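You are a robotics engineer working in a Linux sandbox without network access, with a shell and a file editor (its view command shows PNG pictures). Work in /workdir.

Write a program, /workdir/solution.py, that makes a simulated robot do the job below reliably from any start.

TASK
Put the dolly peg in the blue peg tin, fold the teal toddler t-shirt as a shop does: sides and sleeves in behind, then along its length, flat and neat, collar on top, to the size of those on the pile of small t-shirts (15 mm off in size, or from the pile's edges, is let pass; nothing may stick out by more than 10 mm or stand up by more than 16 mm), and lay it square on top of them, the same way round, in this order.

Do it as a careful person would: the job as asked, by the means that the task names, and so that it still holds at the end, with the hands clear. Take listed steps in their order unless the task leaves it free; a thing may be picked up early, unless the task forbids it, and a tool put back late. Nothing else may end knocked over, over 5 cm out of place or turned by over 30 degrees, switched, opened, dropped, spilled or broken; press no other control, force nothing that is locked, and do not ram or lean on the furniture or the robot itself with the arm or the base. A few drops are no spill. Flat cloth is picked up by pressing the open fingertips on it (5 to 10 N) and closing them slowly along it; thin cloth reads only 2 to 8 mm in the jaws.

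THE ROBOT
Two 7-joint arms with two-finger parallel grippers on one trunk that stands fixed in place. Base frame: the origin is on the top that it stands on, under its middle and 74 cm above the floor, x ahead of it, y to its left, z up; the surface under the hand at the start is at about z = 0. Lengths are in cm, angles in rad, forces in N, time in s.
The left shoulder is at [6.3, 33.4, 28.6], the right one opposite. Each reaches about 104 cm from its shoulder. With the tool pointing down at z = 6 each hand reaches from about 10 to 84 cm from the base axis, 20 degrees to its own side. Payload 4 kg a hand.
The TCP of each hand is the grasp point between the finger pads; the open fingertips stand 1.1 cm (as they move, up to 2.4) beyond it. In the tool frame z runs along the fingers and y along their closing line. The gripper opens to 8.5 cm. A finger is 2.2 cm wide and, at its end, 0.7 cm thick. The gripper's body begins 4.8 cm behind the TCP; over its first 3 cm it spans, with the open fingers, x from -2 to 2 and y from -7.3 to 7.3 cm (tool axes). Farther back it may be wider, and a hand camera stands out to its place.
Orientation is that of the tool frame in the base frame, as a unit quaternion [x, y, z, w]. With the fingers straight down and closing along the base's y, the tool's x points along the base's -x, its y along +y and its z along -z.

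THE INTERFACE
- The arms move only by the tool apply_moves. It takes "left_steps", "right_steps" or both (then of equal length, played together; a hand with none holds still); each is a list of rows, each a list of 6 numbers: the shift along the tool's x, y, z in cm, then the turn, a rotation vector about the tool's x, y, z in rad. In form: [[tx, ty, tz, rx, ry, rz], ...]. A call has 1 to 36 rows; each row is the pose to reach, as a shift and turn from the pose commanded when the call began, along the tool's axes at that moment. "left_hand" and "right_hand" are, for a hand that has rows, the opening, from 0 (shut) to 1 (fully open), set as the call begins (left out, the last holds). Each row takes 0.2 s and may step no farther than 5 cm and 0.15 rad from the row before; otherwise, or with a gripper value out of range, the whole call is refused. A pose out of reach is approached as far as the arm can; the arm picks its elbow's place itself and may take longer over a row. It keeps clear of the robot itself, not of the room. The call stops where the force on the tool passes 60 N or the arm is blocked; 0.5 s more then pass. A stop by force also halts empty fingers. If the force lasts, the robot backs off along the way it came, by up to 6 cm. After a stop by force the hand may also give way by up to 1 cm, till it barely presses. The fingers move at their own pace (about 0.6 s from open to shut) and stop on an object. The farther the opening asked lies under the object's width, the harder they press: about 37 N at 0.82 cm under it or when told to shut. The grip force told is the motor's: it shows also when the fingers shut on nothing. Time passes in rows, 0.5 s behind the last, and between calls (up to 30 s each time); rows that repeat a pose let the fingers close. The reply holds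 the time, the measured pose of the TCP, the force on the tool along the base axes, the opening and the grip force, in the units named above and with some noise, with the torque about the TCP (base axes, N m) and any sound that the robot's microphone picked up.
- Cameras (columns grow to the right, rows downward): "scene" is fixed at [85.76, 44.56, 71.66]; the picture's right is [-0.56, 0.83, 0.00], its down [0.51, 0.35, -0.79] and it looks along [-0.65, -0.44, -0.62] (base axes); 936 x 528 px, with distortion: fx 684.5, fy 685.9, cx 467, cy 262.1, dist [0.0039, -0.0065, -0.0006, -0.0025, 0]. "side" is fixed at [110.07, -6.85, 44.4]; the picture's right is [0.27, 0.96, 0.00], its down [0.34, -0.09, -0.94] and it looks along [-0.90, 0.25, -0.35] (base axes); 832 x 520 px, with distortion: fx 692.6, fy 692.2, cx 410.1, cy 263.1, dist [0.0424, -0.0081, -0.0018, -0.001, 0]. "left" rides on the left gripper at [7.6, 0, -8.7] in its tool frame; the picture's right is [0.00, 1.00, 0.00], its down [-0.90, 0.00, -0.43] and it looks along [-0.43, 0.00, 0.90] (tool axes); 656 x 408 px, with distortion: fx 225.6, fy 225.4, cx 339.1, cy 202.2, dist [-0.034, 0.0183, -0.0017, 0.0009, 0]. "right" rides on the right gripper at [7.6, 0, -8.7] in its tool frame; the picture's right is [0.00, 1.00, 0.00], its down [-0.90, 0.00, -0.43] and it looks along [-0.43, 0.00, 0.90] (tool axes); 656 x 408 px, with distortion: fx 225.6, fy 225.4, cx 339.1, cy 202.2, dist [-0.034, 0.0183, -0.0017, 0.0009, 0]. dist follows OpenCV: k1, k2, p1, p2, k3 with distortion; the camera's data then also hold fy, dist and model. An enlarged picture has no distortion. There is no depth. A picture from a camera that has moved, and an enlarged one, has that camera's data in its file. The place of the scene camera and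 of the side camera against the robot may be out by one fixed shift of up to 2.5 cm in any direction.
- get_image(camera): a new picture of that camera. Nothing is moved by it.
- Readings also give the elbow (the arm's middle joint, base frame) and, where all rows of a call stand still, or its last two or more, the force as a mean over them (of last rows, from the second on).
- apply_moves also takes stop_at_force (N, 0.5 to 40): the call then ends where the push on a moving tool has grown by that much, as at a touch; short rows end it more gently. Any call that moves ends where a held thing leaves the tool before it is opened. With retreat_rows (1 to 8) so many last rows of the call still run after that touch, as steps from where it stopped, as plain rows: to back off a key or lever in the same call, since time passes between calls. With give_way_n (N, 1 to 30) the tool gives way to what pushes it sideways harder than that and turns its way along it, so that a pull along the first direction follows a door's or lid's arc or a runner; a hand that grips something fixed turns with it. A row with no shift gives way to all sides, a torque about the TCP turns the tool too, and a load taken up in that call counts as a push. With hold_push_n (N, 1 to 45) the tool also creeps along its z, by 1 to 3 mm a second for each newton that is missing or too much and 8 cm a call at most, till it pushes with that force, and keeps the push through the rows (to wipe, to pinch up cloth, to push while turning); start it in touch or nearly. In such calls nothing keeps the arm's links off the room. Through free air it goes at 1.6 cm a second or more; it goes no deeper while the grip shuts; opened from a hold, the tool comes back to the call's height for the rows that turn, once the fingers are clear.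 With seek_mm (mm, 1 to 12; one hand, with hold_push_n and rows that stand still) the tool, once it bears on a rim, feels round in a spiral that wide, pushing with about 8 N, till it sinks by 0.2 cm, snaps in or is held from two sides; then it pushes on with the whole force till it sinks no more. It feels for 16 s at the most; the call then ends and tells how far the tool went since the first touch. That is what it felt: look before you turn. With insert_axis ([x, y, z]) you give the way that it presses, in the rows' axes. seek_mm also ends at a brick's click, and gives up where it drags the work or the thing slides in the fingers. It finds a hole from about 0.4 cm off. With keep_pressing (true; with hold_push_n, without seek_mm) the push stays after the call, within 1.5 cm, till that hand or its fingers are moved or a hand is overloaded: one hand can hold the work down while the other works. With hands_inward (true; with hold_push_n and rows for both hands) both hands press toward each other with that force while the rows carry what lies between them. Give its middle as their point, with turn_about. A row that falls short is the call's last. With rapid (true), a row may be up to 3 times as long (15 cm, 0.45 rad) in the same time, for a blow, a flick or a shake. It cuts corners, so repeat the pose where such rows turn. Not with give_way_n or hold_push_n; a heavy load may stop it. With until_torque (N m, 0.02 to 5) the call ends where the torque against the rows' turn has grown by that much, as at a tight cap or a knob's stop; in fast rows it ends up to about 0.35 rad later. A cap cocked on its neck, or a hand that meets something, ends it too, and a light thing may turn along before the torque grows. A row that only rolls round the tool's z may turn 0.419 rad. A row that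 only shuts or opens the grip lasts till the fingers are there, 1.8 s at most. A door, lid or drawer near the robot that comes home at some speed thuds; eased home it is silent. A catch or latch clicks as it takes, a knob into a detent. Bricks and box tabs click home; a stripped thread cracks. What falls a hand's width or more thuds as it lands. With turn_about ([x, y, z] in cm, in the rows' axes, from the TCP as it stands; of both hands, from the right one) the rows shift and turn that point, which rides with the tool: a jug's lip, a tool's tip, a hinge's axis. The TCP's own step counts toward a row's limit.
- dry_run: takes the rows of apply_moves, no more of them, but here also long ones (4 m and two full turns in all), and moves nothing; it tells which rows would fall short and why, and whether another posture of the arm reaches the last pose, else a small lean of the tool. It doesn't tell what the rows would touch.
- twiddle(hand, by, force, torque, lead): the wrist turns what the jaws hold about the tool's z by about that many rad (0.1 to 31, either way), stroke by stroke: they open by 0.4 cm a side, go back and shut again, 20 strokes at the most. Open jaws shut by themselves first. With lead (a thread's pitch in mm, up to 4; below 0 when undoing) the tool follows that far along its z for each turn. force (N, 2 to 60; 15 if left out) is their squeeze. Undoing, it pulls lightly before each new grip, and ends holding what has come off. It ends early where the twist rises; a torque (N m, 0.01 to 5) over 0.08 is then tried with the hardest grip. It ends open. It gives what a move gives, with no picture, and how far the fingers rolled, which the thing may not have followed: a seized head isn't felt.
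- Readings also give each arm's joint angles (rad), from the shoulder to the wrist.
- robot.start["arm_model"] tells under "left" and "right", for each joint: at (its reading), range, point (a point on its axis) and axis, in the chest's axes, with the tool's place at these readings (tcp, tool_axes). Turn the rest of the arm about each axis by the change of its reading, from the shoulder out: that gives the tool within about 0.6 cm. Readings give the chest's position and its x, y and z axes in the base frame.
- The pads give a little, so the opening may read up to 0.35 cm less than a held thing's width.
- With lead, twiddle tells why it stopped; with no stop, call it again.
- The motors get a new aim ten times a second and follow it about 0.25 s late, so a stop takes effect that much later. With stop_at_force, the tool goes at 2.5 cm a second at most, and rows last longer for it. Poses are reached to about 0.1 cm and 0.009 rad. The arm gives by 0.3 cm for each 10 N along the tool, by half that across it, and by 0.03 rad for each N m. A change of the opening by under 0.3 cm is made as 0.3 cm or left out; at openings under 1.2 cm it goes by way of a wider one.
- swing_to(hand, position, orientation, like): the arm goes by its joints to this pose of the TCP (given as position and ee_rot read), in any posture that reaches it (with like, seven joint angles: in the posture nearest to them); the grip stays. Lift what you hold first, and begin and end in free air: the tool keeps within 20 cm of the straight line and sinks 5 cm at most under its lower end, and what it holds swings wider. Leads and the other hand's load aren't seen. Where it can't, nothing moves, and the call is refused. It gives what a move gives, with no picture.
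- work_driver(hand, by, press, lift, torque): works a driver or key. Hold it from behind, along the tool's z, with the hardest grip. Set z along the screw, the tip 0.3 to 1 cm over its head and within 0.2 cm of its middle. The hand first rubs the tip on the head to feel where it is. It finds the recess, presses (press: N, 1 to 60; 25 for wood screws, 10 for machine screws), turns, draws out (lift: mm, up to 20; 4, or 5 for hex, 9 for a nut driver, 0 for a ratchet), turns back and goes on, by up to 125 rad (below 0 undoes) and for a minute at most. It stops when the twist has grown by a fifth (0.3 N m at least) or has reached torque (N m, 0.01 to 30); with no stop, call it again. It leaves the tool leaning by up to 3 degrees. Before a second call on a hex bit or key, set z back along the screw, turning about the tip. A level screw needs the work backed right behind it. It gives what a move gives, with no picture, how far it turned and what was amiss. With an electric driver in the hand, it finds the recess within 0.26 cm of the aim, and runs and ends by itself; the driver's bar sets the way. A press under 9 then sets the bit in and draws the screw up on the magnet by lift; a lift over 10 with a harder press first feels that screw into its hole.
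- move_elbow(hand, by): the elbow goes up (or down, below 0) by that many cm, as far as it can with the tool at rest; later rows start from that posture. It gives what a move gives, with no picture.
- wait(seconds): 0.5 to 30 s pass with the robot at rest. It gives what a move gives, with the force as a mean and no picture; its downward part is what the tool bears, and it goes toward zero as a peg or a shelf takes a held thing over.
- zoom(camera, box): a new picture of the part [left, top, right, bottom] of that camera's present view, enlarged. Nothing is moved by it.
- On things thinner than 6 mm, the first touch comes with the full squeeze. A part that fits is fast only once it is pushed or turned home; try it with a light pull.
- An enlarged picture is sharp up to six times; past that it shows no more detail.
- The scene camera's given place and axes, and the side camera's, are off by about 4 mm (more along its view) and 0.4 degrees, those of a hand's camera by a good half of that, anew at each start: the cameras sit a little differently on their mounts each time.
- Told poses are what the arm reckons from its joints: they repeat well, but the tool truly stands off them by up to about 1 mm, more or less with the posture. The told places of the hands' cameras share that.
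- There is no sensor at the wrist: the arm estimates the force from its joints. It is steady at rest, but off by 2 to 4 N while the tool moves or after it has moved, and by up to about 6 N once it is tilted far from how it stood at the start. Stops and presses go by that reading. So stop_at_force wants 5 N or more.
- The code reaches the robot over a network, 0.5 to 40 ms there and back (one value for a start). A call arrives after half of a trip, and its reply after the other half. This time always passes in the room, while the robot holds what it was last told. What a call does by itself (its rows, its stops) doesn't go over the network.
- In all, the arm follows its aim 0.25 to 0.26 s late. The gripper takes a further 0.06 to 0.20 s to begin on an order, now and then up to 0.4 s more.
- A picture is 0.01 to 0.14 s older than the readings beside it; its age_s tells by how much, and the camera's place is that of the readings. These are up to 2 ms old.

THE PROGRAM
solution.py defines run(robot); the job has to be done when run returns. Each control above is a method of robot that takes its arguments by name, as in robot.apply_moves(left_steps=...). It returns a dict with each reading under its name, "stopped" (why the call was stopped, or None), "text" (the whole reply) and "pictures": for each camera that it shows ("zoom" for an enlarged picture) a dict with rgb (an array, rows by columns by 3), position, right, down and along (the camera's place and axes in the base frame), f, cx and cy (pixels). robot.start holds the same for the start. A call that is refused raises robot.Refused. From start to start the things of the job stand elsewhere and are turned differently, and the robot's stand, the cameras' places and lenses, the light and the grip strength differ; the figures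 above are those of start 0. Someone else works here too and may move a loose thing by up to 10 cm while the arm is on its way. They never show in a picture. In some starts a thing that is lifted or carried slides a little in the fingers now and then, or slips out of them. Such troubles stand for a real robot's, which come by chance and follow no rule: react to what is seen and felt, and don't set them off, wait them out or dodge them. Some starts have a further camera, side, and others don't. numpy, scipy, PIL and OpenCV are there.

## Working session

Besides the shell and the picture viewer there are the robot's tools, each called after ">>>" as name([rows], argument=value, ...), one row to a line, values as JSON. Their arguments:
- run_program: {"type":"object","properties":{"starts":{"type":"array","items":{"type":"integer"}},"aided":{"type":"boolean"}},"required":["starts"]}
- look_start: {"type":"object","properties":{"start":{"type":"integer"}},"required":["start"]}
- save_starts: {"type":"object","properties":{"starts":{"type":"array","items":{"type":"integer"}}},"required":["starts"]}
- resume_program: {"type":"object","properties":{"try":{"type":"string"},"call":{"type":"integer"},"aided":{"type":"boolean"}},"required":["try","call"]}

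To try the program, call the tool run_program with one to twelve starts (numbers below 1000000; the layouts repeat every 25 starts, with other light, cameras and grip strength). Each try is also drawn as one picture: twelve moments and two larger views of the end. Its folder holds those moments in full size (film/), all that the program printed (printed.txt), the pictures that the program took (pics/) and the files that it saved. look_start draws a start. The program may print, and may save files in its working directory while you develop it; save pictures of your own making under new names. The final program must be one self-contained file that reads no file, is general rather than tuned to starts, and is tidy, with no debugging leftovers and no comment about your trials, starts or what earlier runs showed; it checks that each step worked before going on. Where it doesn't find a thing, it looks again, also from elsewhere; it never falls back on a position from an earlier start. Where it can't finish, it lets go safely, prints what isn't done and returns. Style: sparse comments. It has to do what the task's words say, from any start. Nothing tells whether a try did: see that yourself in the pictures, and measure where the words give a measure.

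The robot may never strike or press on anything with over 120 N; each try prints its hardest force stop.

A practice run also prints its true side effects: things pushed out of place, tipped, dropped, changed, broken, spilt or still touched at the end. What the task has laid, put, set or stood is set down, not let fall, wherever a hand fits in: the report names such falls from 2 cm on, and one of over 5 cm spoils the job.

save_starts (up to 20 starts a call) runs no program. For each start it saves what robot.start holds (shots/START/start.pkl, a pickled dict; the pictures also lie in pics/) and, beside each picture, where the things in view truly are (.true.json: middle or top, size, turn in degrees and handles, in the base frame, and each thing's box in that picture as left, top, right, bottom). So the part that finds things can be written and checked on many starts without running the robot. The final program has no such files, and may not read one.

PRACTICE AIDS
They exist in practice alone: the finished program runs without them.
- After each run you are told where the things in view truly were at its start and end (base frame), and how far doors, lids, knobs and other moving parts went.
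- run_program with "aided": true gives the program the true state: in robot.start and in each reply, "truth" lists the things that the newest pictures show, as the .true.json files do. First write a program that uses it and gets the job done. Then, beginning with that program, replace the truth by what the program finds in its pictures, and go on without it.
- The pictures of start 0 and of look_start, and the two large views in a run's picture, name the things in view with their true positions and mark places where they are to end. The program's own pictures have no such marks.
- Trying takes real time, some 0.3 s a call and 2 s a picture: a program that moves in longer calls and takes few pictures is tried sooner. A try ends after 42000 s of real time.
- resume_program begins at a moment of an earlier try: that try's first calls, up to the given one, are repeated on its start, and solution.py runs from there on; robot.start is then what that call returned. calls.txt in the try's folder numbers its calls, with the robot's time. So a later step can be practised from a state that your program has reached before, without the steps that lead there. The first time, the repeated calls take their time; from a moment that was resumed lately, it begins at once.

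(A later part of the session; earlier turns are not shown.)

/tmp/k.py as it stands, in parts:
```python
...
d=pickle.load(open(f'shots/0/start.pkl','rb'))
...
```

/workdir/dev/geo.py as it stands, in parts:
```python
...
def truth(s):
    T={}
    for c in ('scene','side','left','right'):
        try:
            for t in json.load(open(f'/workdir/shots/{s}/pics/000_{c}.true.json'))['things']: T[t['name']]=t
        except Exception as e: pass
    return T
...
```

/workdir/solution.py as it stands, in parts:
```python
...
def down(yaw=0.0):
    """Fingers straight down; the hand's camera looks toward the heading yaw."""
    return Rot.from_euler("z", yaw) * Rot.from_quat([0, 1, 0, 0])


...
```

View /workdir/v/s.jpg

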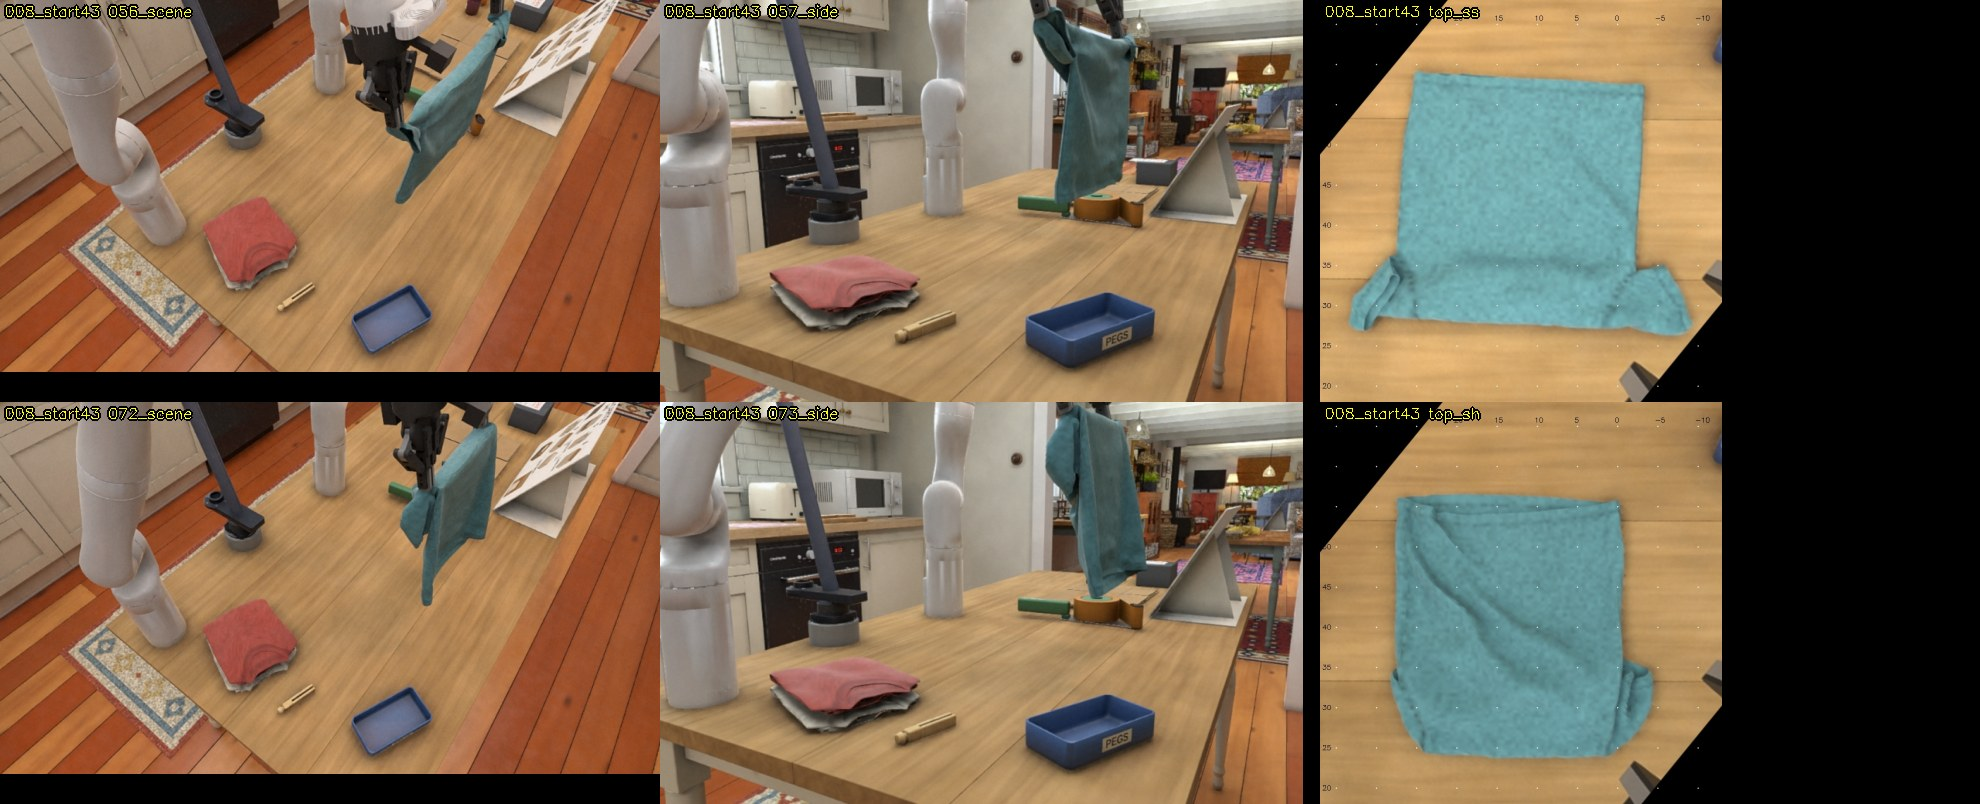

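View /workdir/runs/008_start43/top_ss.jpg

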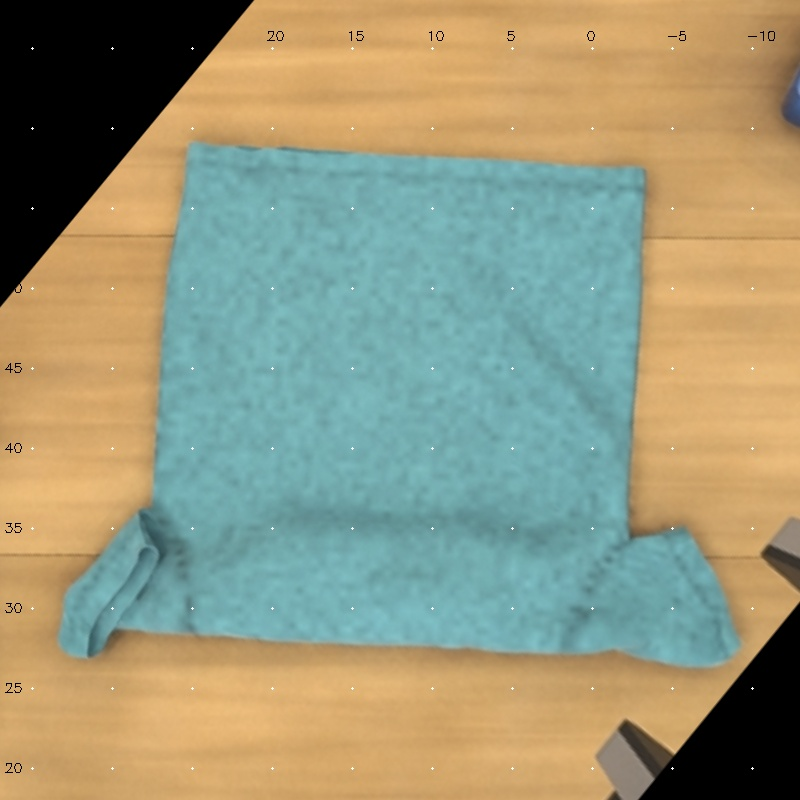

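```bash
cd /workdir; cat > /tmp/a.py <<'E'
import sys; sys.path.insert(0,'dev')
from geo import *
for s in range(25):
    T=truth(s); d=pickle.load(open(f'shots/{s}/start.pkl','rb'))
    def g(n):
        t=T.get(n)
        if not t: return '-'
        p=t.get('centre') or t.get('middle') or t.get('top')
        return f"({p[0]:.0f},{p[1]:.0f},{t.get('turn',t.get('yaw_deg',t.get('yaw','')))})"
    if s==0: print(T['dolly peg'],T['folded red t-shirt'],T['blue peg tin'])
    print(s,'peg',g('dolly peg'),'tin',g('blue peg tin'),'pile',g('folded red t-shirt'),'tee',g('teal toddler t-shirt'),'L',np.round(d['left_position']),'R',np.round(d['right_position']),[n for n in T if not any(k in n for k in('peg','shirt'))])
print(d['arm_model']['left']['range'])
print(d['arm_model']['left']['point'], d['arm_model']['right']['point'][0])
E
python3 /tmp/a.py
```

```text
{'name': 'dolly peg', 'centre': [49.2, -2.4, 0.8], 'size': [9.0, 1.4, 1.5], 'yaw': -30.0, 'tilt': 0, 'foot_top_z': [0.0, 1.5], 'box': [371, 143, 405, 187]} {'name': 'folded red t-shirt', 'centre': [27.5, -19.0, 3.0], 'size': [18.0, 19.9, 2.0], 'yaw': -65.0, 'tilt': 0, 'foot_top_z': [2.0, 4.1], 'box': [200, -8, 357, 104]} {'name': 'blue peg tin', 'centre': [42.7, 11.6, 1.8], 'size': [15.0, 8.0, 3.5], 'yaw': 165.0, 'tilt': 0, 'foot_top_z': [0.0, 3.5], 'box': [432, 76, 525, 180]}
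0 peg (49,-2,-30.0) tin (43,12,165.0) pile (28,-19,-65.0) tee (11,15,) L [45. 38. 27.] R [ 45. -11.  33.] []
1 peg (50,9,22.0) tin (46,22,7.0) pile (48,-10,-21.0) tee (22,-4,) L [47. 28. 34.] R [38. -2. 33.] []
2 peg (45,-17,-115.0) tin (59,-25,-72.0) pile (22,-18,-91.0) tee (38,-0,) L [45.  9. 27.] R [ 48. -26.  31.] ['green tape gun']
3 peg (49,-4,-53.0) tin (49,13,-58.0) pile (30,-15,-68.0) tee (18,3,) L [42. 35. 35.] R [ 45. -11.  32.] []
4 peg (41,8,-19.0) tin (52,25,-21.0) pile (42,-12,12.0) tee (21,3,) L [37. 27. 36.] R [46. -6. 28.] []
5 peg (36,-10,-48.0) tin (46,-4,-40.0) pile (17,-13,-59.0) tee (15,10,) L [42. 19. 32.] R [ 44. -14.  28.] []
6 peg (52,9,-14.0) tin (45,24,-44.0) pile (46,-14,-15.0) tee (16,5,) L [51. 37. 32.] R [38. -2. 28.] []
7 peg (42,-7,-35.0) tin (44,10,-52.0) pile (21,-17,-54.0) tee (13,10,) L [39. 25. 33.] R [ 44. -12.  27.] []
8 peg (55,14,22.0) tin (45,27,-18.0) pile (49,-8,4.0) tee (19,-5,) L [39. 38. 36.] R [37. -6. 31.] []
9 peg (37,-20,-100.0) tin (54,-18,110.0) pile (19,-16,-79.0) tee (21,4,) L [45.  8. 36.] R [ 42. -34.  33.] []
10 peg (37,-4,154.0) tin (49,4,-47.0) pile (22,-18,-29.0) tee (14,9,) L [50. 32. 27.] R [ 44. -12.  31.] []
11 peg (38,-22,-42.0) tin (48,-18,-22.0) pile (23,-44,-22.0) tee (10,-16,) L [37. -6. 35.] R [ 44. -49.  33.] []
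12 peg (47,-40,-67.0) tin (60,-30,-115.0) pile (29,-31,-59.0) tee (39,-5,) L [46.  0. 36.] R [ 39. -47.  36.] []
13 peg (42,40,73.0) tin (20,53,77.0) pile (50,20,13.0) tee (25,13,) L [38. 58. 36.] R [37.  6. 34.] []
14 peg (43,-6,-51.0) tin (48,7,-13.0) pile (29,-16,-50.0) tee (17,6,) L [48. 26. 32.] R [45. -9. 30.] []
15 peg (51,12,-138.0) tin (53,26,-14.0) pile (46,-17,-1.0) tee (15,1,) L [54. 37. 26.] R [37. -4. 34.] []
16 peg (48,-4,141.0) tin (53,8,-73.0) pile (26,-13,-30.0) tee (11,13,) L [46. 30. 33.] R [ 44. -12.  28.] []
17 peg (41,-12,-38.0) tin (41,3,115.0) pile (19,-14,-59.0) tee (15,9,) L [48. 25. 32.] R [ 43. -17.  31.] []
18 peg (42,-28,-107.0) tin (61,-20,65.0) pile (25,-24,-109.0) tee (42,5,) L [44. 13. 30.] R [ 47. -28.  31.] ['green tape gun']
19 peg (37,-8,-21.0) tin (58,4,-53.0) pile (22,-19,-80.0) tee (18,7,) L [46. 29. 28.] R [ 44. -15.  31.] []
20 peg (48,4,28.0) tin (42,19,180.0) pile (42,-13,2.0) tee (21,2,) L [43. 33. 28.] R [ 45. -10.  30.] []
21 peg (40,-29,-100.0) tin (53,-25,-126.0) pile (25,-25,-101.0) tee (26,-4,) L [46. -1. 36.] R [ 48. -48.  28.] []
22 peg (45,-42,-78.0) tin (49,-28,-93.0) pile (26,-36,-94.0) tee (35,-8,) L [46. -3. 36.] R [ 42. -47.  34.] []
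23 peg (55,8,-157.0) tin (54,21,-35.0) pile (50,-14,2.0) tee (20,6,) L [56. 39. 25.] R [38. -3. 33.] []
24 peg (46,-41,-105.0) tin (58,-29,-126.0) pile (28,-29,-61.0) tee (39,-4,) L [46. -0. 36.] R [ 53. -47.  30.] []
[[-3.05433, 3.05433], [-2.19911, 2.19911], [-3.05433, 3.05433], [0.03491, 2.53073], [-3.05433, 3.05433], [-2.04204, 2.04204], [-3.05433, 3.05433]]
[[6.0, 33.0, -12.83], [6.34, 33.41, 0.0], [14.64, 27.32, 18.36], [22.12, 20.24, 36.72], [37.8, 6.56, 38.04], [45.97, -0.15, 38.71], [45.95, -0.18, 21.96]] [6.0, -33.0, -12.83]
```

```bash
cd /workdir; mkdir -p src; cat > src/a_core.py <<'E'
import math
from collections import namedtuple

import cv2
import numpy as np
from scipy import ndimage, optimize
from scipy.spatial.transform import Rotation as Rot

SIDES = ("left", "right")
OTHER = {"left": "right", "right": "left"}
UP = np.array([0.0, 0.0, 1.0])
OPEN = 8.5
CAMERA_AT = np.array([7.6, 0.0, -8.7])


class Trouble(Exception):
    pass


def xy(p):
    return np.array(p[:2], float)


def at(p, z):
    return np.array([p[0], p[1], z], float)


def norm(v):
    return float(np.linalg.norm(v))


def unit(v):
    return np.asarray(v, float) / (norm(v) + 1e-12)


def wrap(a):
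    return (a + math.pi) % (2 * math.pi) - math.pi


def heading(v):
    return math.atan2(v[1], v[0])


def along(a):
    return np.array([math.cos(a), math.sin(a)])


def left_of(v):
    return np.array([-v[1], v[0]], float)


def pose(p, z, yaw, lean=(0.0, 0.0)):
    """A hand's pose: place, heading of its camera (not wrapped), and the way the fingers lean from straight down."""
    return np.array([p[0], p[1], z, yaw, lean[0], lean[1]], float)


def rotation(q):
    return Rot.from_rotvec([q[5], -q[4], 0]) * Rot.from_euler("z", q[3]) * Rot.from_quat([0, 1, 0, 0])


def pose_of(p, r, near):
    z = r.apply(UP)
    lean = unit(z[:2]) * math.acos(np.clip(-z[2], -1, 1))
    x = Rot.from_rotvec([-lean[1], lean[0], 0]).apply(r.apply([-1, 0, 0]))
    return pose(p, p[2], near + wrap(heading(x) - near), lean)


class Arm:
    """Forward and inverse kinematics from the robot's own arm model."""

    def __init__(self, model, chest):
        self.q0 = np.array(model["at"])
        self.range = np.array(model["range"])
        self.points = np.array(model["point"]) + chest
        self.axes = np.array([unit(a) for a in model["axis"]])
        self.tcp = np.array(model["tcp"]) + chest
        self.rot = Rot.from_matrix(np.array(model["tool_axes"]).T).as_matrix()
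        self.base = xy(self.points[0])

    def forward(self, q):
        r, t = np.eye(3), np.zeros(3)
        points, axes = np.empty((7, 3)), np.empty((7, 3))
        for i in range(7):
            points[i], axes[i] = r @ self.points[i] + t, r @ self.axes[i]
            turn = cv2.Rodrigues(axes[i] * (q[i] - self.q0[i]))[0]
            r, t = turn @ r, turn @ (t - points[i]) + points[i]
        return r @ self.tcp + t, r @ self.rot, points, axes

    def inverse(self, goal, rounds=100):
        side = -1 if self.base[1] > 0 else 1
        q = np.array([side * heading(xy(goal) - self.base), 0.4, 0, 1.4, 0, 1.3, 0])
        rot = rotation(goal).as_matrix()
        for _ in range(rounds):
            tcp, r, points, axes = self.forward(q)
            err = np.r_[(goal[:3] - tcp) / 30, cv2.Rodrigues(rot @ r.T)[0].ravel()]
            if norm(err) < 2e-3:
                break
            jac = np.vstack([np.cross(axes, tcp - points).T / 30, axes.T])
            dq = jac.T @ np.linalg.solve(jac @ jac.T + 2e-3 * np.eye(6), err)
            q += dq * min(1, 0.4 / np.abs(dq).max())
        return wrap(q)


class Bot:
    def __init__(self, robot):
        self.robot, self.last = robot, robot.start
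        model = robot.start if "arm_model" in robot.start else dev_model()  # DEV
        self.arm = {s: Arm(model["arm_model"][s], np.array(model["chest position"])) for s in SIDES}
        self.cmd = {s: self.measured(s) for s in SIDES}

    def inward(self, s, p):
        """The heading at which the wrist is in the middle of its range over p."""
        out = xy(p) - self.arm[s].base
        return heading(out) + math.pi

    def easy(self, s, p, yaw, period=math.pi):
        mid = self.inward(s, p)
        return mid + (yaw - mid + period / 2) % period - period / 2

    def measured(self, s):
        p = np.array(self.last[s + "_position"], float)
        near = self.inward(s, p) - self.last[s + "_joint angles"][6] * WRIST_SIGN
        return pose_of(p, Rot.from_quat(self.last[s + "_ee_rot"]), near)

    def width(self, s):
        return self.last[s + "_width"]

    def force(self, s):
        return np.array(self.last[s + "_ft_force"], float)

    def rows(self, paths):
        args = {}
        for s, path in paths.items():
            p0, back = self.cmd[s][:3], rotation(self.cmd[s]).inv()
            args[s + "_steps"] = [
                [round(float(v), 4) for v in (*back.apply(q[:3] - p0), *(back * rotation(q)).as_rotvec())] for q in path]
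        return args

    def paths(self, ways, step=4.8, turn=0.14):
        now = {s: self.cmd[s] for s in ways[0]}
        paths = {s: [] for s in now}
        for way in ways:
            gaps = [way[s] - now[s] for s in now]
            n = max(1, math.ceil(max(max(norm(g[:3]) / step, math.hypot(abs(g[3]) * 1.05, norm(g[4:])) / turn) for g in gaps)))
            for s in now:
                paths[s] += [now[s] + (way[s] - now[s]) * (i + 1) / n for i in range(n)]
            now = {s: way[s] for s in now}
        return paths

    def go(self, *ways, step=4.8, turn=0.14, grip=None, rest=0, **opts):
        """Moves through the given poses (side -> pose), both hands in step; True if it got to the end."""
        paths = self.paths(list(ways) + [ways[-1]] * rest, step, turn)
        for i in range(0, len(next(iter(paths.values()))), 36):
            part = {s: path[i:i + 36] for s, path in paths.items()}
            hands = {s + "_hand": float(np.clip(w / OPEN, 0, 1)) for s, w in (grip or {}).items()}
            self.last = self.robot.apply_moves(**self.rows(part), **hands, **opts)
            cut = bool(self.last["stopped"]) or "out of reach" in self.last["text"]
            for s, path in part.items():
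                here = self.measured(s)
                self.cmd[s] = here if cut or "hold_push_n" in opts or norm(here[:3] - path[-1][:3]) > 1.5 else path[-1]
            if cut:
                return False
        return True

    def grip(self, grip, rest=0):
        return self.go({s: self.cmd[s] for s in grip}, grip=grip, rest=rest)

    def swing(self, s, goal):
        self.last = self.robot.swing_to(
            hand=s, position=[float(v) for v in goal[:3]], orientation=[float(v) for v in rotation(goal).as_quat()],
            like=[float(v) for v in self.arm[s].inverse(goal)])
        self.cmd[s] = self.measured(s)

    def picture(self, camera):
        return self.robot.get_image(camera=camera)["pictures"][camera]

    def zoom(self, camera, box):
        return self.robot.zoom(camera=camera, box=[int(v) for v in box])["pictures"]["zoom"]

    def eye_pose(self, s, eye, height, lean=0.25):
        """The pose that has the hand's camera over eye, on the far side of the fingers."""
        q = pose(eye, height, self.inward(s, eye), unit(xy(eye) - self.arm[s].base) * lean)
        q[:3] -= rotation(q).apply(CAMERA_AT)
        return q


WRIST_SIGN = 1


def project(pic, points):
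    d = np.asarray(points, float) - pic["position"]
    z = d @ pic["along"]
    z = np.where(z < 1, np.nan, z)
    x, y = d @ pic["right"] / z, d @ pic["down"] / z
    k = pic.get("dist")
    if k is not None:
        r2 = x * x + y * y
        g = np.where(r2 < 4, 1 + k[0] * r2 + k[1] * r2 ** 2 + k[4] * r2 ** 3, np.nan)
        x, y = x * g + 2 * k[2] * x * y + k[3] * (r2 + 2 * x * x), y * g + k[2] * (r2 + 2 * y * y) + 2 * k[3] * x * y
    return np.stack([pic["cx"] + pic["f"] * x, pic["cy"] + pic.get("fy", pic["f"]) * y], -1)


def zoom_on(bot, camera, pic, centre, radius, z=0.0):
    uv = project(pic, [at(xy(centre) + radius * along(a), z) for a in np.arange(12) * math.pi / 6])
    h, w = pic["rgb"].shape[:2]
    lo, hi = np.clip(np.nanmin(uv, 0), 0, [w - 20, h - 20]), np.clip(np.nanmax(uv, 0), 20, [w, h])
    return bot.zoom(camera, [*lo, *hi])
E
cat > src/z_dbg.py <<'E'
import time,os,re,pickle
T0=time.time()
def dev_model():
    return pickle.load(open('/workdir/shots/0/start.pkl','rb'))
def log(*a):
    with open('log.txt','a') as f: print(*a,file=f)
def startno():
    m=re.search(r'start(\d+)',os.getcwd()); return int(m.group(1)) if m else -1
def tru(b):
    return {t['name']:t for t in b.last.get('truth') or []}
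def tee(b):
    return tru(b).get('teal toddler t-shirt')
def show(b,tag):
    L=b.last; t=tee(b)
    s=f"[{time.time()-T0:5.0f}r {L['time']:5.1f}s] {tag} {'STOP ' if L['stopped'] else ''}"
    for h in SIDES:
        s+=f" | {h[0]} {[round(v,1) for v in L[h+'_position']]} w{L[h+'_width']} g{L[h+'_gripper_force']} F{L[h+'_ft_force']}"
    if t: s+=f"\n        tee {t['own_corners']} neck {t['neck']} top {t['top_z']} open {t['lies_open']}".replace(', ',',')
    extra=[l for l in L['text'].split('\n') if not re.match(r'(time|left_|right_|chest|left joints|right joints)',l)]
    extra=[l[:200] for l in extra if 'as much as was asked' not in l]
    if extra: s+='\n        '+' / '.join(extra)
    log(s)
def snap(b,*cams):
    for c in cams or ('scene','side'):
        try: b.picture(c)
        except b.robot.Refused: pass
def keep(name,obj):
    pickle.dump(obj,open(name+'.pkl','wb'))
E
cat > src/e6.py <<'E'
def run(robot):
    b=Bot(robot); T=dict(tru(b)); out={}
    log({s:(b.cmd[s].round(2),b.last[s+'_joint angles']) for s in SIDES})
    for s,k in (('left',1),('right',-1)):
        b.swing(s,b.eye_pose(s,(38,26*k),58,0.3)); show(b,'swing'); log(b.cmd[s].round(2),b.last[s+'_joint angles'])
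    for s in SIDES:
        out['a_'+s]=b.picture(s); T.update(tru(b))
    b.go({'left':b.eye_pose('left',(52,42),56,0.3),'right':b.eye_pose('right',(42,0),58,0.3)}); show(b,'b')
    for s in SIDES:
        out['b_'+s]=b.picture(s); T.update(tru(b))
    out['truth']=dict(T)
    peg,tin,pile=T['dolly peg'],T['blue peg tin'],T['folded red t-shirt']
    P,N,R=xy(peg['centre']),xy(tin['centre']),xy(pile['centre'])
    park=lambda s: pose((40,50 if s=='left' else -50),32,b.inward(s,(40,50 if s=='left' else -50)))
    s='left' if R[1]>5 else 'right'
    for i,e in enumerate((R+unit(R-b.arm[s].base)*6,R+unit(R-b.arm[s].base)*20)):
        b.go({s:b.eye_pose(s,e,42,0.15-0.3*i),OTHER[s]:park(OTHER[s])}); show(b,'pile')
        pic=b.picture(s); out[f'pile{i}']=zoom_on(b,s,pic,R,17,3)
    s='left' if (P[1]+N[1])>0 else 'right'
    b.go({s:b.eye_pose(s,(P+N)/2+unit(P-b.arm[s].base)*3,42,0.15),OTHER[s]:park(OTHER[s])}); show(b,'both')
    pic=b.picture(s); T.update(tru(b)); out['both']=pic; out['truth2']=dict(T)
    peg,tin=T['dolly peg'],T['blue peg tin']; P,N=xy(peg['centre']),xy(tin['centre'])
    out['peg0']=zoom_on(b,s,pic,P,12); out['tin0']=zoom_on(b,s,pic,N,14)
    y=b.easy(s,P,math.radians(peg['yaw']))
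    b.go({s:pose(P,14,y)},grip={s:4}); show(b,'hover'); log(b.cmd[s].round(2),b.measured(s).round(2),b.last[s+'_joint angles'])
    out['peg1']=b.picture(s); T.update(tru(b)); out['truth3']=dict(T)
    P=xy(T['dolly peg']['centre']); y=b.easy(s,P,math.radians(T['dolly peg']['yaw']))
    b.go({s:pose(P,8,y)},{s:pose(P,2.7,y)},step=3); show(b,'down')
    b.grip({s:0.9}); show(b,'shut')
    y=b.easy(s,N,math.radians(tin['yaw']))
    b.go({s:pose(P,12,b.cmd[s][3])},{s:pose(N,16,y)}); show(b,'over tin')
    out['tin1']=b.picture(s); T.update(tru(b)); out['truth4']=dict(T)
    N=xy(T['blue peg tin']['centre'])
    b.go({s:pose(N,8,y)},{s:pose(N,4.5,y)},step=3); b.go({s:pose(N,2.5,y)},step=.5,stop_at_force=6); show(b,'in')
    b.grip({s:2.6}); b.go({s:pose(N,18,y)}); show(b,'up')
    out['tin2']=b.picture(s); T.update(tru(b)); out['truth5']=dict(T)
    keep('out',out)
E
cat > src/mk.sh <<'E'
cd /workdir/src; cat [a-y]_*.py z_dbg.py "$@" > ../solution.py; python3 -c "import ast;ast.parse(open('../solution.py').read())"
E
sh src/mk.sh e6.py; python3 - <<'E'
import sys; sys.path.insert(0,'/workdir')
from solution import *
d=dev_model()
class R: start=d
b=Bot(R)
for s in SIDES:
    print(b.cmd[s].round(2), d[s+'_joint angles'])
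    for dy in (-1,0,1):
        p=np.array([40,10]); g=pose(p,10,b.inward(s,p)+dy); print(s,dy,b.arm[s].inverse(g).round(2))
    g=b.eye_pose(s,(38,26 if s=='left' else -26),58,.3); print(g.round(2),b.arm[s].inverse(g).round(2))
    g=pose((30,2),10,1.,(0.3,-0.2)); print(pose_of(g[:3],rotation(g),0), rotation(g).apply(UP))
E
```

```text
[44.81 38.09 26.89  6.28  0.   -0.  ] [0.702, 0.372, 1.148, 1.738, -0.354, 1.262, -2.609]
left -1 [ 0.46  0.53 -0.19  1.92  0.15  0.7   0.86]
left 0 [ 0.59  0.52 -0.    1.93  0.    0.69 -0.  ]
left 1 [ 0.72  0.52  0.18  1.93 -0.14  0.7  -0.86]
[33.42 27.   47.44  2.93  0.29 -0.06] [ 0.2  -0.28 -0.01  1.59 -0.01  1.53  0.01]
[30.   2.  10.   1.   0.3 -0.2] [ 0.29354212 -0.19569475 -0.93570112]
[ 44.65 -11.05  32.75   0.     0.     0.  ] [0.195, 0.363, -0.473, 1.388, 0.166, 1.429, 2.477]
right -1 [ 1.01  0.76  0.2   1.43 -0.17  0.97 -0.87]
right 0 [ 0.9   0.76  0.    1.42 -0.    0.96  0.01]
right 1 [ 0.79  0.78 -0.19  1.41  0.16  0.97  0.88]
[ 33.42 -27.    47.44   3.36   0.29   0.06] [ 0.2  -0.28 -0.01  1.59 -0.01  1.53  0.01]
[30.   2.  10.   1.   0.3 -0.2] [ 0.29354212 -0.19569475 -0.93570112]
```

>>> run_program(starts=[100,101,102,103,104,105,106,107,108,109,110,111], aided=true)

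```text
start 100: the program ran to its end; ended at 38 s after 28 calls; force stops 0; side effects: none; picture: runs/009_start100/film.png
truly, at the start (base frame, cm): dolly peg middle [49.2, -2.4, 0.8], turned -30.0 degrees; peg tin top [42.7, 11.6, 0.4], turned 165.0 degrees; teal toddler t-shirt middle [10.7, 15.0, 2.3], its own corners (two of the hem, then the upper outer ends) [[6.9, 6.7, 0.2], [15.8, 8.7, 1.5], [21.1, 14.0, 1.1], [0.6, 18.4, 0.1]], the middle of its top edge [20.0, 21.4, 1.5], 24% lying open; folded red t-shirt middle [27.5, -19.0, 3.0], turned -65.0 degrees; folded cream t-shirt middle [28.1, -19.6, 1.0], turned -68.0 degrees; blue peg tin middle [42.7, 11.6, 1.8], turned 165.0 degrees
truly, at the end (base frame, cm): dolly peg middle [42.8, 11.6, 1.2], turned -15.0 degrees; peg tin top [42.7, 11.6, 0.4], turned 165.0 degrees; teal toddler t-shirt middle [10.7, 15.0, 2.3], its own corners (two of the hem, then the upper outer ends) [[6.9, 6.7, 0.2], [15.8, 8.7, 1.5], [21.1, 14.0, 1.1], [0.6, 18.4, 0.1]], the middle of its top edge [20.0, 21.4, 1.5], 24% lying open; blue peg tin middle [42.7, 11.6, 1.8], turned 165.0 degrees; folded red t-shirt middle [27.5, -19.0, 3.0], turned -65.0 degrees; folded cream t-shirt middle [28.1, -19.6, 1.0], turned -68.0 degrees

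start 101: the program ran to its end; ended at 39 s after 28 calls; force stops 0; side effects: none; picture: runs/009_start101/film.png
truly, at the start (base frame, cm): dolly peg middle [50.2, 8.6, 0.8], turned 22.0 degrees; peg tin top [46.1, 21.7, 0.4], turned 7.0 degrees; teal toddler t-shirt middle [22.0, -3.6, 2.3], its own corners (two of the hem, then the upper outer ends) [[22.3, -12.7, 0.2], [29.4, -6.9, 1.5], [31.7, 0.3, 1.1], [11.4, -5.1, 0.1]], the middle of its top edge [27.3, 6.4, 1.5], 24% lying open; folded red t-shirt middle [48.3, -9.9, 3.0], turned -21.0 degrees; blue peg tin middle [46.1, 21.7, 1.8], turned 7.0 degrees; folded cream t-shirt middle [49.2, -9.9, 1.0], turned -24.0 degrees
truly, at the end (base frame, cm): dolly peg middle [46.1, 21.7, 1.2], turned 7.0 degrees; peg tin top [46.1, 21.7, 0.4], turned 7.0 degrees; teal toddler t-shirt middle [22.0, -3.6, 2.3], its own corners (two of the hem, then the upper outer ends) [[22.3, -12.7, 0.2], [29.4, -6.9, 1.5], [31.7, 0.3, 1.1], [11.4, -5.1, 0.1]], the middle of its top edge [27.3, 6.4, 1.5], 24% lying open; blue peg tin middle [46.1, 21.7, 1.8], turned 7.0 degrees; folded red t-shirt middle [48.3, -9.9, 3.0], turned -21.0 degrees; folded cream t-shirt middle [49.2, -9.9, 1.0], turned -24.0 degrees

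start 102: the program ran to its end; ended at 39 s after 28 calls; force stops 0; side effects: none; picture: runs/009_start102/film.png
truly, at the start (base frame, cm): dolly peg middle [44.8, -16.9, 0.8], turned -115.0 degrees; peg tin top [59.0, -24.9, 0.4], turned -72.0 degrees; teal toddler t-shirt middle [37.8, -0.4, 2.3], its own corners (two of the hem, then the upper outer ends) [[28.7, -0.1, 0.2], [34.0, -7.5, 1.5], [41.0, -10.3, 1.1], [36.9, 10.3, 0.1]], the middle of its top edge [47.4, -6.3, 1.5], 24% lying open; blue peg tin middle [59.0, -24.9, 1.8], turned -72.0 degrees; folded red t-shirt middle [21.6, -17.6, 3.0], turned -91.0 degrees; folded cream t-shirt middle [22.2, -18.3, 1.0], turned -93.0 degrees; green tape gun middle [37.9, 44.2, 2.9], turned 5.0 degrees
truly, at the end (base frame, cm): dolly peg middle [58.9, -25.1, 1.2], turned 108.0 degrees; peg tin top [59.0, -24.9, 0.4], turned -72.0 degrees; teal toddler t-shirt middle [37.8, -0.4, 2.3], its own corners (two of the hem, then the upper outer ends) [[28.7, -0.1, 0.2], [34.0, -7.5, 1.5], [41.0, -10.3, 1.1], [36.9, 10.3, 0.1]], the middle of its top edge [47.4, -6.3, 1.5], 24% lying open; blue peg tin middle [59.0, -24.9, 1.8], turned -72.0 degrees; green tape gun middle [37.9, 44.2, 2.9], turned 5.0 degrees; brown carton back top flap middle [43.4, 66.5, 1.1], turned to 0.0 degrees (shut 90.0, open 0.0); brown carton back wall middle [34.5, 66.5, 1.1], turned to 178.0 degrees (shut 90.0, open 0.0); brown carton back bottom flap middle [25.6, 66.5, 1.1], turned to 0.0 degrees (shut 90.0, open 0.0); folded red t-shirt middle [21.6, -17.6, 3.0], turned -91.0 degrees; folded cream t-shirt middle [22.2, -18.3, 1.0], turned -93.0 degrees; brown carton front top flap middle [43.4, 81.5,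 0.2], turned to 0.0 degrees (shut 90.0, open 0.0)
truly, parts that move: brown carton right top flap turns from 90 (shut) to 0 (open) degrees: -0 at the start, -0 to -0 on the way, -0 at the end; brown carton right wall turns from 90 (shut) to 0 (open) degrees: 2 at the start, 2 to 2 on the way, 2 at the end; brown carton back top flap turns from 90 (shut) to 0 (open) degrees: 0 at the start, 0 to 0 on the way, 0 at the end; brown carton back wall turns from 90 (shut) to 0 (open) degrees: 178 at the start, 178 to 178 on the way, 178 at the end; brown carton right bottom flap turns from 90 (shut) to 0 (open) degrees: -0 at the start, -0 to -0 on the way, -0 at the end; brown carton back bottom flap turns from 90 (shut) to 0 (open) degrees: 0 at the start, 0 to 0 on the way, 0 at the end; brown carton front top flap turns from 90 (shut) to 0 (open) degrees: 0 at the start, 0 to 0 on the way, 0 at the end

start 103: the program ran to its end; ended at 38 s after 28 calls; force stops 0; side effects: none; picture: runs/009_start103/film.png
truly, at the start (base frame, cm): dolly peg middle [49.0, -4.2, 0.8], turned -53.0 degrees; peg tin top [48.9, 13.3, 0.4], turned -58.0 degrees; teal toddler t-shirt middle [18.5, 3.2, 2.3], its own corners (two of the hem, then the upper outer ends) [[13.3, -4.3, 0.2], [22.4, -3.8, 1.5], [28.5, 0.5, 1.1], [9.0, 8.3, 0.1]], the middle of its top edge [28.7, 8.0, 1.5], 24% lying open; folded red t-shirt middle [30.3, -14.7, 3.0], turned -68.0 degrees; folded cream t-shirt middle [30.9, -15.4, 1.0], turned -70.0 degrees; blue peg tin middle [48.9, 13.3, 1.8], turned -58.0 degrees
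truly, at the end (base frame, cm): dolly peg middle [48.9, 13.2, 1.2], turned -58.0 degrees; peg tin top [48.9, 13.3, 0.4], turned -58.0 degrees; teal toddler t-shirt middle [18.5, 3.2, 2.3], its own corners (two of the hem, then the upper outer ends) [[13.3, -4.3, 0.2], [22.4, -3.8, 1.5], [28.5, 0.5, 1.1], [9.0, 8.3, 0.1]], the middle of its top edge [28.7, 8.0, 1.5], 24% lying open; blue peg tin middle [48.9, 13.3, 1.8], turned -58.0 degrees; folded red t-shirt middle [30.3, -14.7, 3.0], turned -68.0 degrees; folded cream t-shirt middle [30.9, -15.4, 1.0], turned -70.0 degrees

start 104: the program ran to its end; ended at 39 s after 28 calls; force stops 0; side effects: none; picture: runs/009_start104/film.png
truly, at the start (base frame, cm): dolly peg middle [41.3, 8.3, 0.8], turned -19.0 degrees; peg tin top [51.6, 25.3, 0.4], turned -21.0 degrees; teal toddler t-shirt middle [20.9, 2.7, 2.3], its own corners (two of the hem, then the upper outer ends) [[22.0, -6.3, 0.2], [28.5, 0.1, 1.5], [30.2, 7.4, 1.1], [10.4, 0.1, 0.1]], the middle of its top edge [25.2, 13.1, 1.5], 24% lying open; folded red t-shirt middle [42.5, -12.1, 3.0], turned 12.0 degrees; folded cream t-shirt middle [42.7, -11.4, 1.0], turned 10.0 degrees; blue peg tin middle [51.6, 25.3, 1.8], turned -21.0 degrees
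truly, at the end (base frame, cm): dolly peg middle [51.6, 25.3, 1.2], turned -21.0 degrees; peg tin top [51.6, 25.3, 0.4], turned -21.0 degrees; teal toddler t-shirt middle [20.9, 2.7, 2.3], its own corners (two of the hem, then the upper outer ends) [[22.0, -6.3, 0.2], [28.5, 0.1, 1.5], [30.2, 7.4, 1.1], [10.4, 0.1, 0.1]], the middle of its top edge [25.2, 13.1, 1.5], 24% lying open; blue peg tin middle [51.6, 25.3, 1.8], turned -21.0 degrees; folded red t-shirt middle [42.5, -12.1, 3.0], turned 12.0 degrees; folded cream t-shirt middle [42.7, -11.4, 1.0], turned 10.0 degrees

start 105: the program ran to its end; ended at 38 s after 28 calls; force stops 0; side effects: none; picture: runs/009_start105/film.png
truly, at the start (base frame, cm): dolly peg middle [35.5, -10.1, 0.8], turned -48.0 degrees; peg tin top [45.9, -4.5, 0.4], turned -40.0 degrees; teal toddler t-shirt middle [15.4, 9.6, 2.3], its own corners (two of the hem, then the upper outer ends) [[13.8, 0.8, 0.2], [22.0, 4.9, 1.5], [25.7, 11.3, 1.1], [4.7, 10.3, 0.1]], the middle of its top edge [22.7, 18.2, 1.5], 24% lying open; blue peg tin middle [45.9, -4.5, 1.8], turned -40.0 degrees; folded red t-shirt middle [16.7, -12.8, 3.0], turned -59.0 degrees; folded cream t-shirt middle [17.4, -13.2, 1.0], turned -62.0 degrees
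truly, at the end (base frame, cm): dolly peg middle [46.0, -4.4, 1.2], turned -40.0 degrees; peg tin top [45.9, -4.5, 0.4], turned -40.0 degrees; teal toddler t-shirt middle [15.4, 9.6, 2.3], its own corners (two of the hem, then the upper outer ends) [[13.8, 0.8, 0.2], [22.0, 4.9, 1.5], [25.7, 11.3, 1.1], [4.7, 10.3, 0.1]], the middle of its top edge [22.7, 18.2, 1.5], 24% lying open; blue peg tin middle [45.9, -4.5, 1.8], turned -40.0 degrees; folded red t-shirt middle [16.7, -12.8, 3.0], turned -59.0 degrees; folded cream t-shirt middle [17.4, -13.2, 1.0], turned -62.0 degrees

start 106: the program ran to its end; ended at 40 s after 28 calls; force stops 0; side effects: none; picture: runs/009_start106/film.png
truly, at the start (base frame, cm): dolly peg middle [52.2, 8.7, 0.8], turned -14.0 degrees; peg tin top [44.7, 23.6, 0.4], turned -45.0 degrees; teal toddler t-shirt middle [16.1, 5.3, 2.3], its own corners (two of the hem, then the upper outer ends) [[20.9, -2.5, 0.2], [24.1, 6.1, 1.5], [22.5, 13.4, 1.1], [7.7, -1.4, 0.1]], the middle of its top edge [15.7, 16.5, 1.5], 24% lying open; folded red t-shirt middle [46.3, -13.5, 3.0], turned -15.0 degrees; blue peg tin middle [44.7, 23.6, 1.8], turned -45.0 degrees; folded cream t-shirt middle [47.2, -13.4, 1.0], turned -18.0 degrees
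truly, at the end (base frame, cm): dolly peg middle [44.8, 23.6, 1.2], turned -45.0 degrees; peg tin top [44.7, 23.6, 0.4], turned -45.0 degrees; teal toddler t-shirt middle [16.1, 5.3, 2.3], its own corners (two of the hem, then the upper outer ends) [[20.9, -2.5, 0.2], [24.1, 6.1, 1.5], [22.5, 13.4, 1.1], [7.7, -1.4, 0.1]], the middle of its top edge [15.7, 16.5, 1.5], 24% lying open; blue peg tin middle [44.7, 23.6, 1.8], turned -45.0 degrees; folded red t-shirt middle [46.3, -13.5, 3.0], turned -15.0 degrees; folded cream t-shirt middle [47.2, -13.4, 1.0], turned -18.0 degrees

start 107: the program ran to its end; ended at 39 s after 28 calls; force stops 0; side effects: none; picture: runs/009_start107/film.png
truly, at the start (base frame, cm): dolly peg middle [42.3, -6.6, 0.8], turned -35.0 degrees; peg tin top [43.5, 9.6, 0.4], turned -52.0 degrees; teal toddler t-shirt middle [12.9, 9.8, 2.3], its own corners (two of the hem, then the upper outer ends) [[8.6, 1.8, 0.2], [17.6, 3.3, 1.5], [23.2, 8.3, 1.1], [2.9, 13.7, 0.1]], the middle of its top edge [22.4, 15.7, 1.5], 24% lying open; blue peg tin middle [43.5, 9.6, 1.8], turned -52.0 degrees; folded red t-shirt middle [20.6, -16.9, 3.0], turned -54.0 degrees; folded cream t-shirt middle [21.4, -17.2, 1.0], turned -57.0 degrees
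truly, at the end (base frame, cm): dolly peg middle [43.5, 9.7, 1.2], turned -52.0 degrees; peg tin top [43.5, 9.6, 0.4], turned -52.0 degrees; teal toddler t-shirt middle [12.9, 9.8, 2.3], its own corners (two of the hem, then the upper outer ends) [[8.6, 1.8, 0.2], [17.6, 3.3, 1.5], [23.2, 8.3, 1.1], [2.9, 13.7, 0.1]], the middle of its top edge [22.4, 15.7, 1.5], 24% lying open; blue peg tin middle [43.5, 9.6, 1.8], turned -52.0 degrees; folded red t-shirt middle [20.6, -16.9, 3.0], turned -54.0 degrees; folded cream t-shirt middle [21.4, -17.2, 1.0], turned -57.0 degrees

start 108: the program ran to its end; ended at 39 s after 28 calls; force stops 0; side effects: none; picture: runs/009_start108/film.png
truly, at the start (base frame, cm): dolly peg middle [54.8, 14.5, 0.8], turned 22.0 degrees; peg tin top [45.0, 27.4, 0.4], turned -18.0 degrees; teal toddler t-shirt middle [19.3, -4.7, 2.3], its own corners (two of the hem, then the upper outer ends) [[17.8, -13.6, 0.2], [25.9, -9.4, 1.5], [29.6, -2.9, 1.1], [8.6, -4.0, 0.1]], the middle of its top edge [26.5, 4.0, 1.5], 24% lying open; folded red t-shirt middle [49.2, -8.3, 3.0], turned 4.0 degrees; blue peg tin middle [45.0, 27.4, 1.8], turned -18.0 degrees; folded cream t-shirt middle [49.8, -7.6, 1.0], turned 1.0 degrees
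truly, at the end (base frame, cm): dolly peg middle [45.0, 27.5, 1.2], turned -18.0 degrees; peg tin top [45.0, 27.4, 0.4], turned -18.0 degrees; teal toddler t-shirt middle [19.3, -4.7, 2.3], its own corners (two of the hem, then the upper outer ends) [[17.8, -13.6, 0.2], [25.9, -9.4, 1.5], [29.6, -2.9, 1.1], [8.6, -4.0, 0.1]], the middle of its top edge [26.5, 4.0, 1.5], 24% lying open; blue peg tin middle [45.0, 27.4, 1.8], turned -18.0 degrees; folded red t-shirt middle [49.2, -8.3, 3.0], turned 4.0 degrees; folded cream t-shirt middle [49.8, -7.6, 1.0], turned 1.0 degrees

start 109: the program ran to its end; ended at 42 s after 28 calls; force stops 0; side effects: none; picture: runs/009_start109/film.png
truly, at the start (base frame, cm): dolly peg middle [37.0, -20.4, 0.8], turned -100.0 degrees; peg tin top [54.0, -18.1, 0.4], turned 110.0 degrees; teal toddler t-shirt middle [21.4, 3.5, 2.3], its own corners (two of the hem, then the upper outer ends) [[12.8, 0.7, 0.2], [20.3, -4.5, 1.5], [27.8, -4.7, 1.1], [17.0, 13.3, 0.1]], the middle of its top edge [32.4, 1.2, 1.5], 24% lying open; blue peg tin middle [54.0, -18.1, 1.8], turned 110.0 degrees; folded red t-shirt middle [18.7, -15.8, 3.0], turned -79.0 degrees; folded cream t-shirt middle [19.4, -16.0, 1.0], turned -82.0 degrees; green tape gun middle [27.9, 44.2, 2.9], turned 5.0 degrees
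truly, at the end (base frame, cm): dolly peg middle [54.1, -18.1, 1.2], turned 110.0 degrees; peg tin top [54.0, -18.1, 0.4], turned 110.0 degrees; teal toddler t-shirt middle [21.4, 3.5, 2.3], its own corners (two of the hem, then the upper outer ends) [[12.8, 0.7, 0.2], [20.3, -4.5, 1.5], [27.8, -4.7, 1.1], [17.0, 13.3, 0.1]], the middle of its top edge [32.4, 1.2, 1.5], 24% lying open; blue peg tin middle [54.0, -18.1, 1.8], turned 110.0 degrees; green tape gun middle [27.9, 44.2, 2.9], turned 5.0 degrees; brown carton right top flap middle [33.0, 63.0, 0.4], turned to -0.0 degrees (shut 90.0, open 0.0); brown carton back top flap middle [33.4, 66.5, 1.1], turned to 0.0 degrees (shut 90.0, open 0.0); brown carton right wall middle [24.5, 63.0, 0.4], turned to 2.0 degrees (shut 90.0, open 0.0); brown carton back wall middle [24.5, 66.5, 1.1], turned to 178.0 degrees (shut 90.0, open 0.0); folded red t-shirt middle [18.7, -15.8, 3.0], turned -79.0 degrees; folded cream t-shirt middle [19.4, -16.0, 1.0], turned -82.0 degrees; brown carton right bottom flap middle [16.0, 63.0, 0.4], turned to -0.0 degrees (shut 90.0, open 0.0); brown carton back bottom flap middle [15.6, 66.5, 1.1], turned to 0.0 degrees (shut 90.0, open 0.0)
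truly, parts that move: brown carton right top flap turns from 90 (shut) to 0 (open) degrees: -0 at the start, -0 to -0 on the way, -0 at the end; brown carton back top flap turns from 90 (shut) to 0 (open) degrees: 0 at the start, 0 to 0 on the way, 0 at the end; brown carton right wall turns from 90 (shut) to 0 (open) degrees: 2 at the start, 2 to 2 on the way, 2 at the end; brown carton back wall turns from 90 (shut) to 0 (open) degrees: 178 at the start, 178 to 178 on the way, 178 at the end; brown carton right bottom flap turns from 90 (shut) to 0 (open) degrees: -0 at the start, -0 to -0 on the way, -0 at the end; brown carton back bottom flap turns from 90 (shut) to 0 (open) degrees: 0 at the start, 0 to 0 on the way, 0 at the end

start 110: the program ran to its end; ended at 40 s after 28 calls; force stops 0; side effects: none; picture: runs/009_start110/film.png
truly, at the start (base frame, cm): dolly peg middle [37.4, -3.6, 0.8], turned 154.0 degrees; peg tin top [49.4, 3.7, 0.4], turned -47.0 degrees; teal toddler t-shirt middle [14.1, 9.4, 2.3], its own corners (two of the hem, then the upper outer ends) [[10.0, 1.3, 0.2], [19.0, 3.0, 1.5], [24.5, 8.2, 1.1], [4.0, 13.1, 0.1]], the middle of its top edge [23.5, 15.6, 1.5], 24% lying open; folded red t-shirt middle [21.5, -18.0, 3.0], turned -29.0 degrees; blue peg tin middle [49.4, 3.7, 1.8], turned -47.0 degrees; folded cream t-shirt middle [22.0, -17.6, 1.0], turned -31.0 degrees
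truly, at the end (base frame, cm): dolly peg middle [49.4, 3.7, 1.2], turned 133.0 degrees; peg tin top [49.4, 3.7, 0.4], turned -47.0 degrees; teal toddler t-shirt middle [14.1, 9.4, 2.3], its own corners (two of the hem, then the upper outer ends) [[10.0, 1.3, 0.2], [19.0, 3.0, 1.5], [24.5, 8.2, 1.1], [4.0, 13.1, 0.1]], the middle of its top edge [23.5, 15.6, 1.5], 24% lying open; blue peg tin middle [49.4, 3.7, 1.8], turned -47.0 degrees; folded red t-shirt middle [21.5, -18.0, 3.0], turned -29.0 degrees; folded cream t-shirt middle [22.0, -17.6, 1.0], turned -31.0 degrees

start 111: the program ran to its end; ended at 43 s after 28 calls; force stops 0; side effects: none; picture: runs/009_start111/film.png
truly, at the start (base frame, cm): dolly peg middle [38.3, -21.7, 0.8], turned -42.0 degrees; peg tin top [48.2, -18.5, 0.4], turned -22.0 degrees; teal toddler t-shirt middle [9.9, -16.0, 2.3], its own corners (two of the hem, then the upper outer ends) [[3.0, -22.0, 0.2], [12.0, -23.8, 1.5], [19.0, -21.1, 1.1], [2.0, -8.8, 0.1]], the middle of its top edge [20.9, -13.9, 1.5], 24% lying open; folded red t-shirt middle [22.6, -43.9, 3.0], turned -22.0 degrees; folded cream t-shirt middle [23.0, -43.4, 1.0], turned -25.0 degrees; blue peg tin middle [48.2, -18.5, 1.8], turned -22.0 degrees
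truly, at the end (base frame, cm): dolly peg middle [38.5, -21.6, 0.8], turned -42.0 degrees; peg tin top [48.1, -19.5, 0.4], turned -45.0 degrees; teal toddler t-shirt middle [9.9, -16.0, 2.3], its own corners (two of the hem, then the upper outer ends) [[3.0, -22.0, 0.2], [12.0, -23.8, 1.5], [19.0, -21.1, 1.1], [2.0, -8.8, 0.1]], the middle of its top edge [20.9, -13.9, 1.5], 24% lying open; blue peg tin middle [48.1, -19.5, 1.8], turned -45.0 degrees; folded red t-shirt middle [22.6, -43.9, 3.0], turned -22.0 degrees; folded cream t-shirt middle [23.0, -43.4, 1.0], turned -25.0 degrees
```

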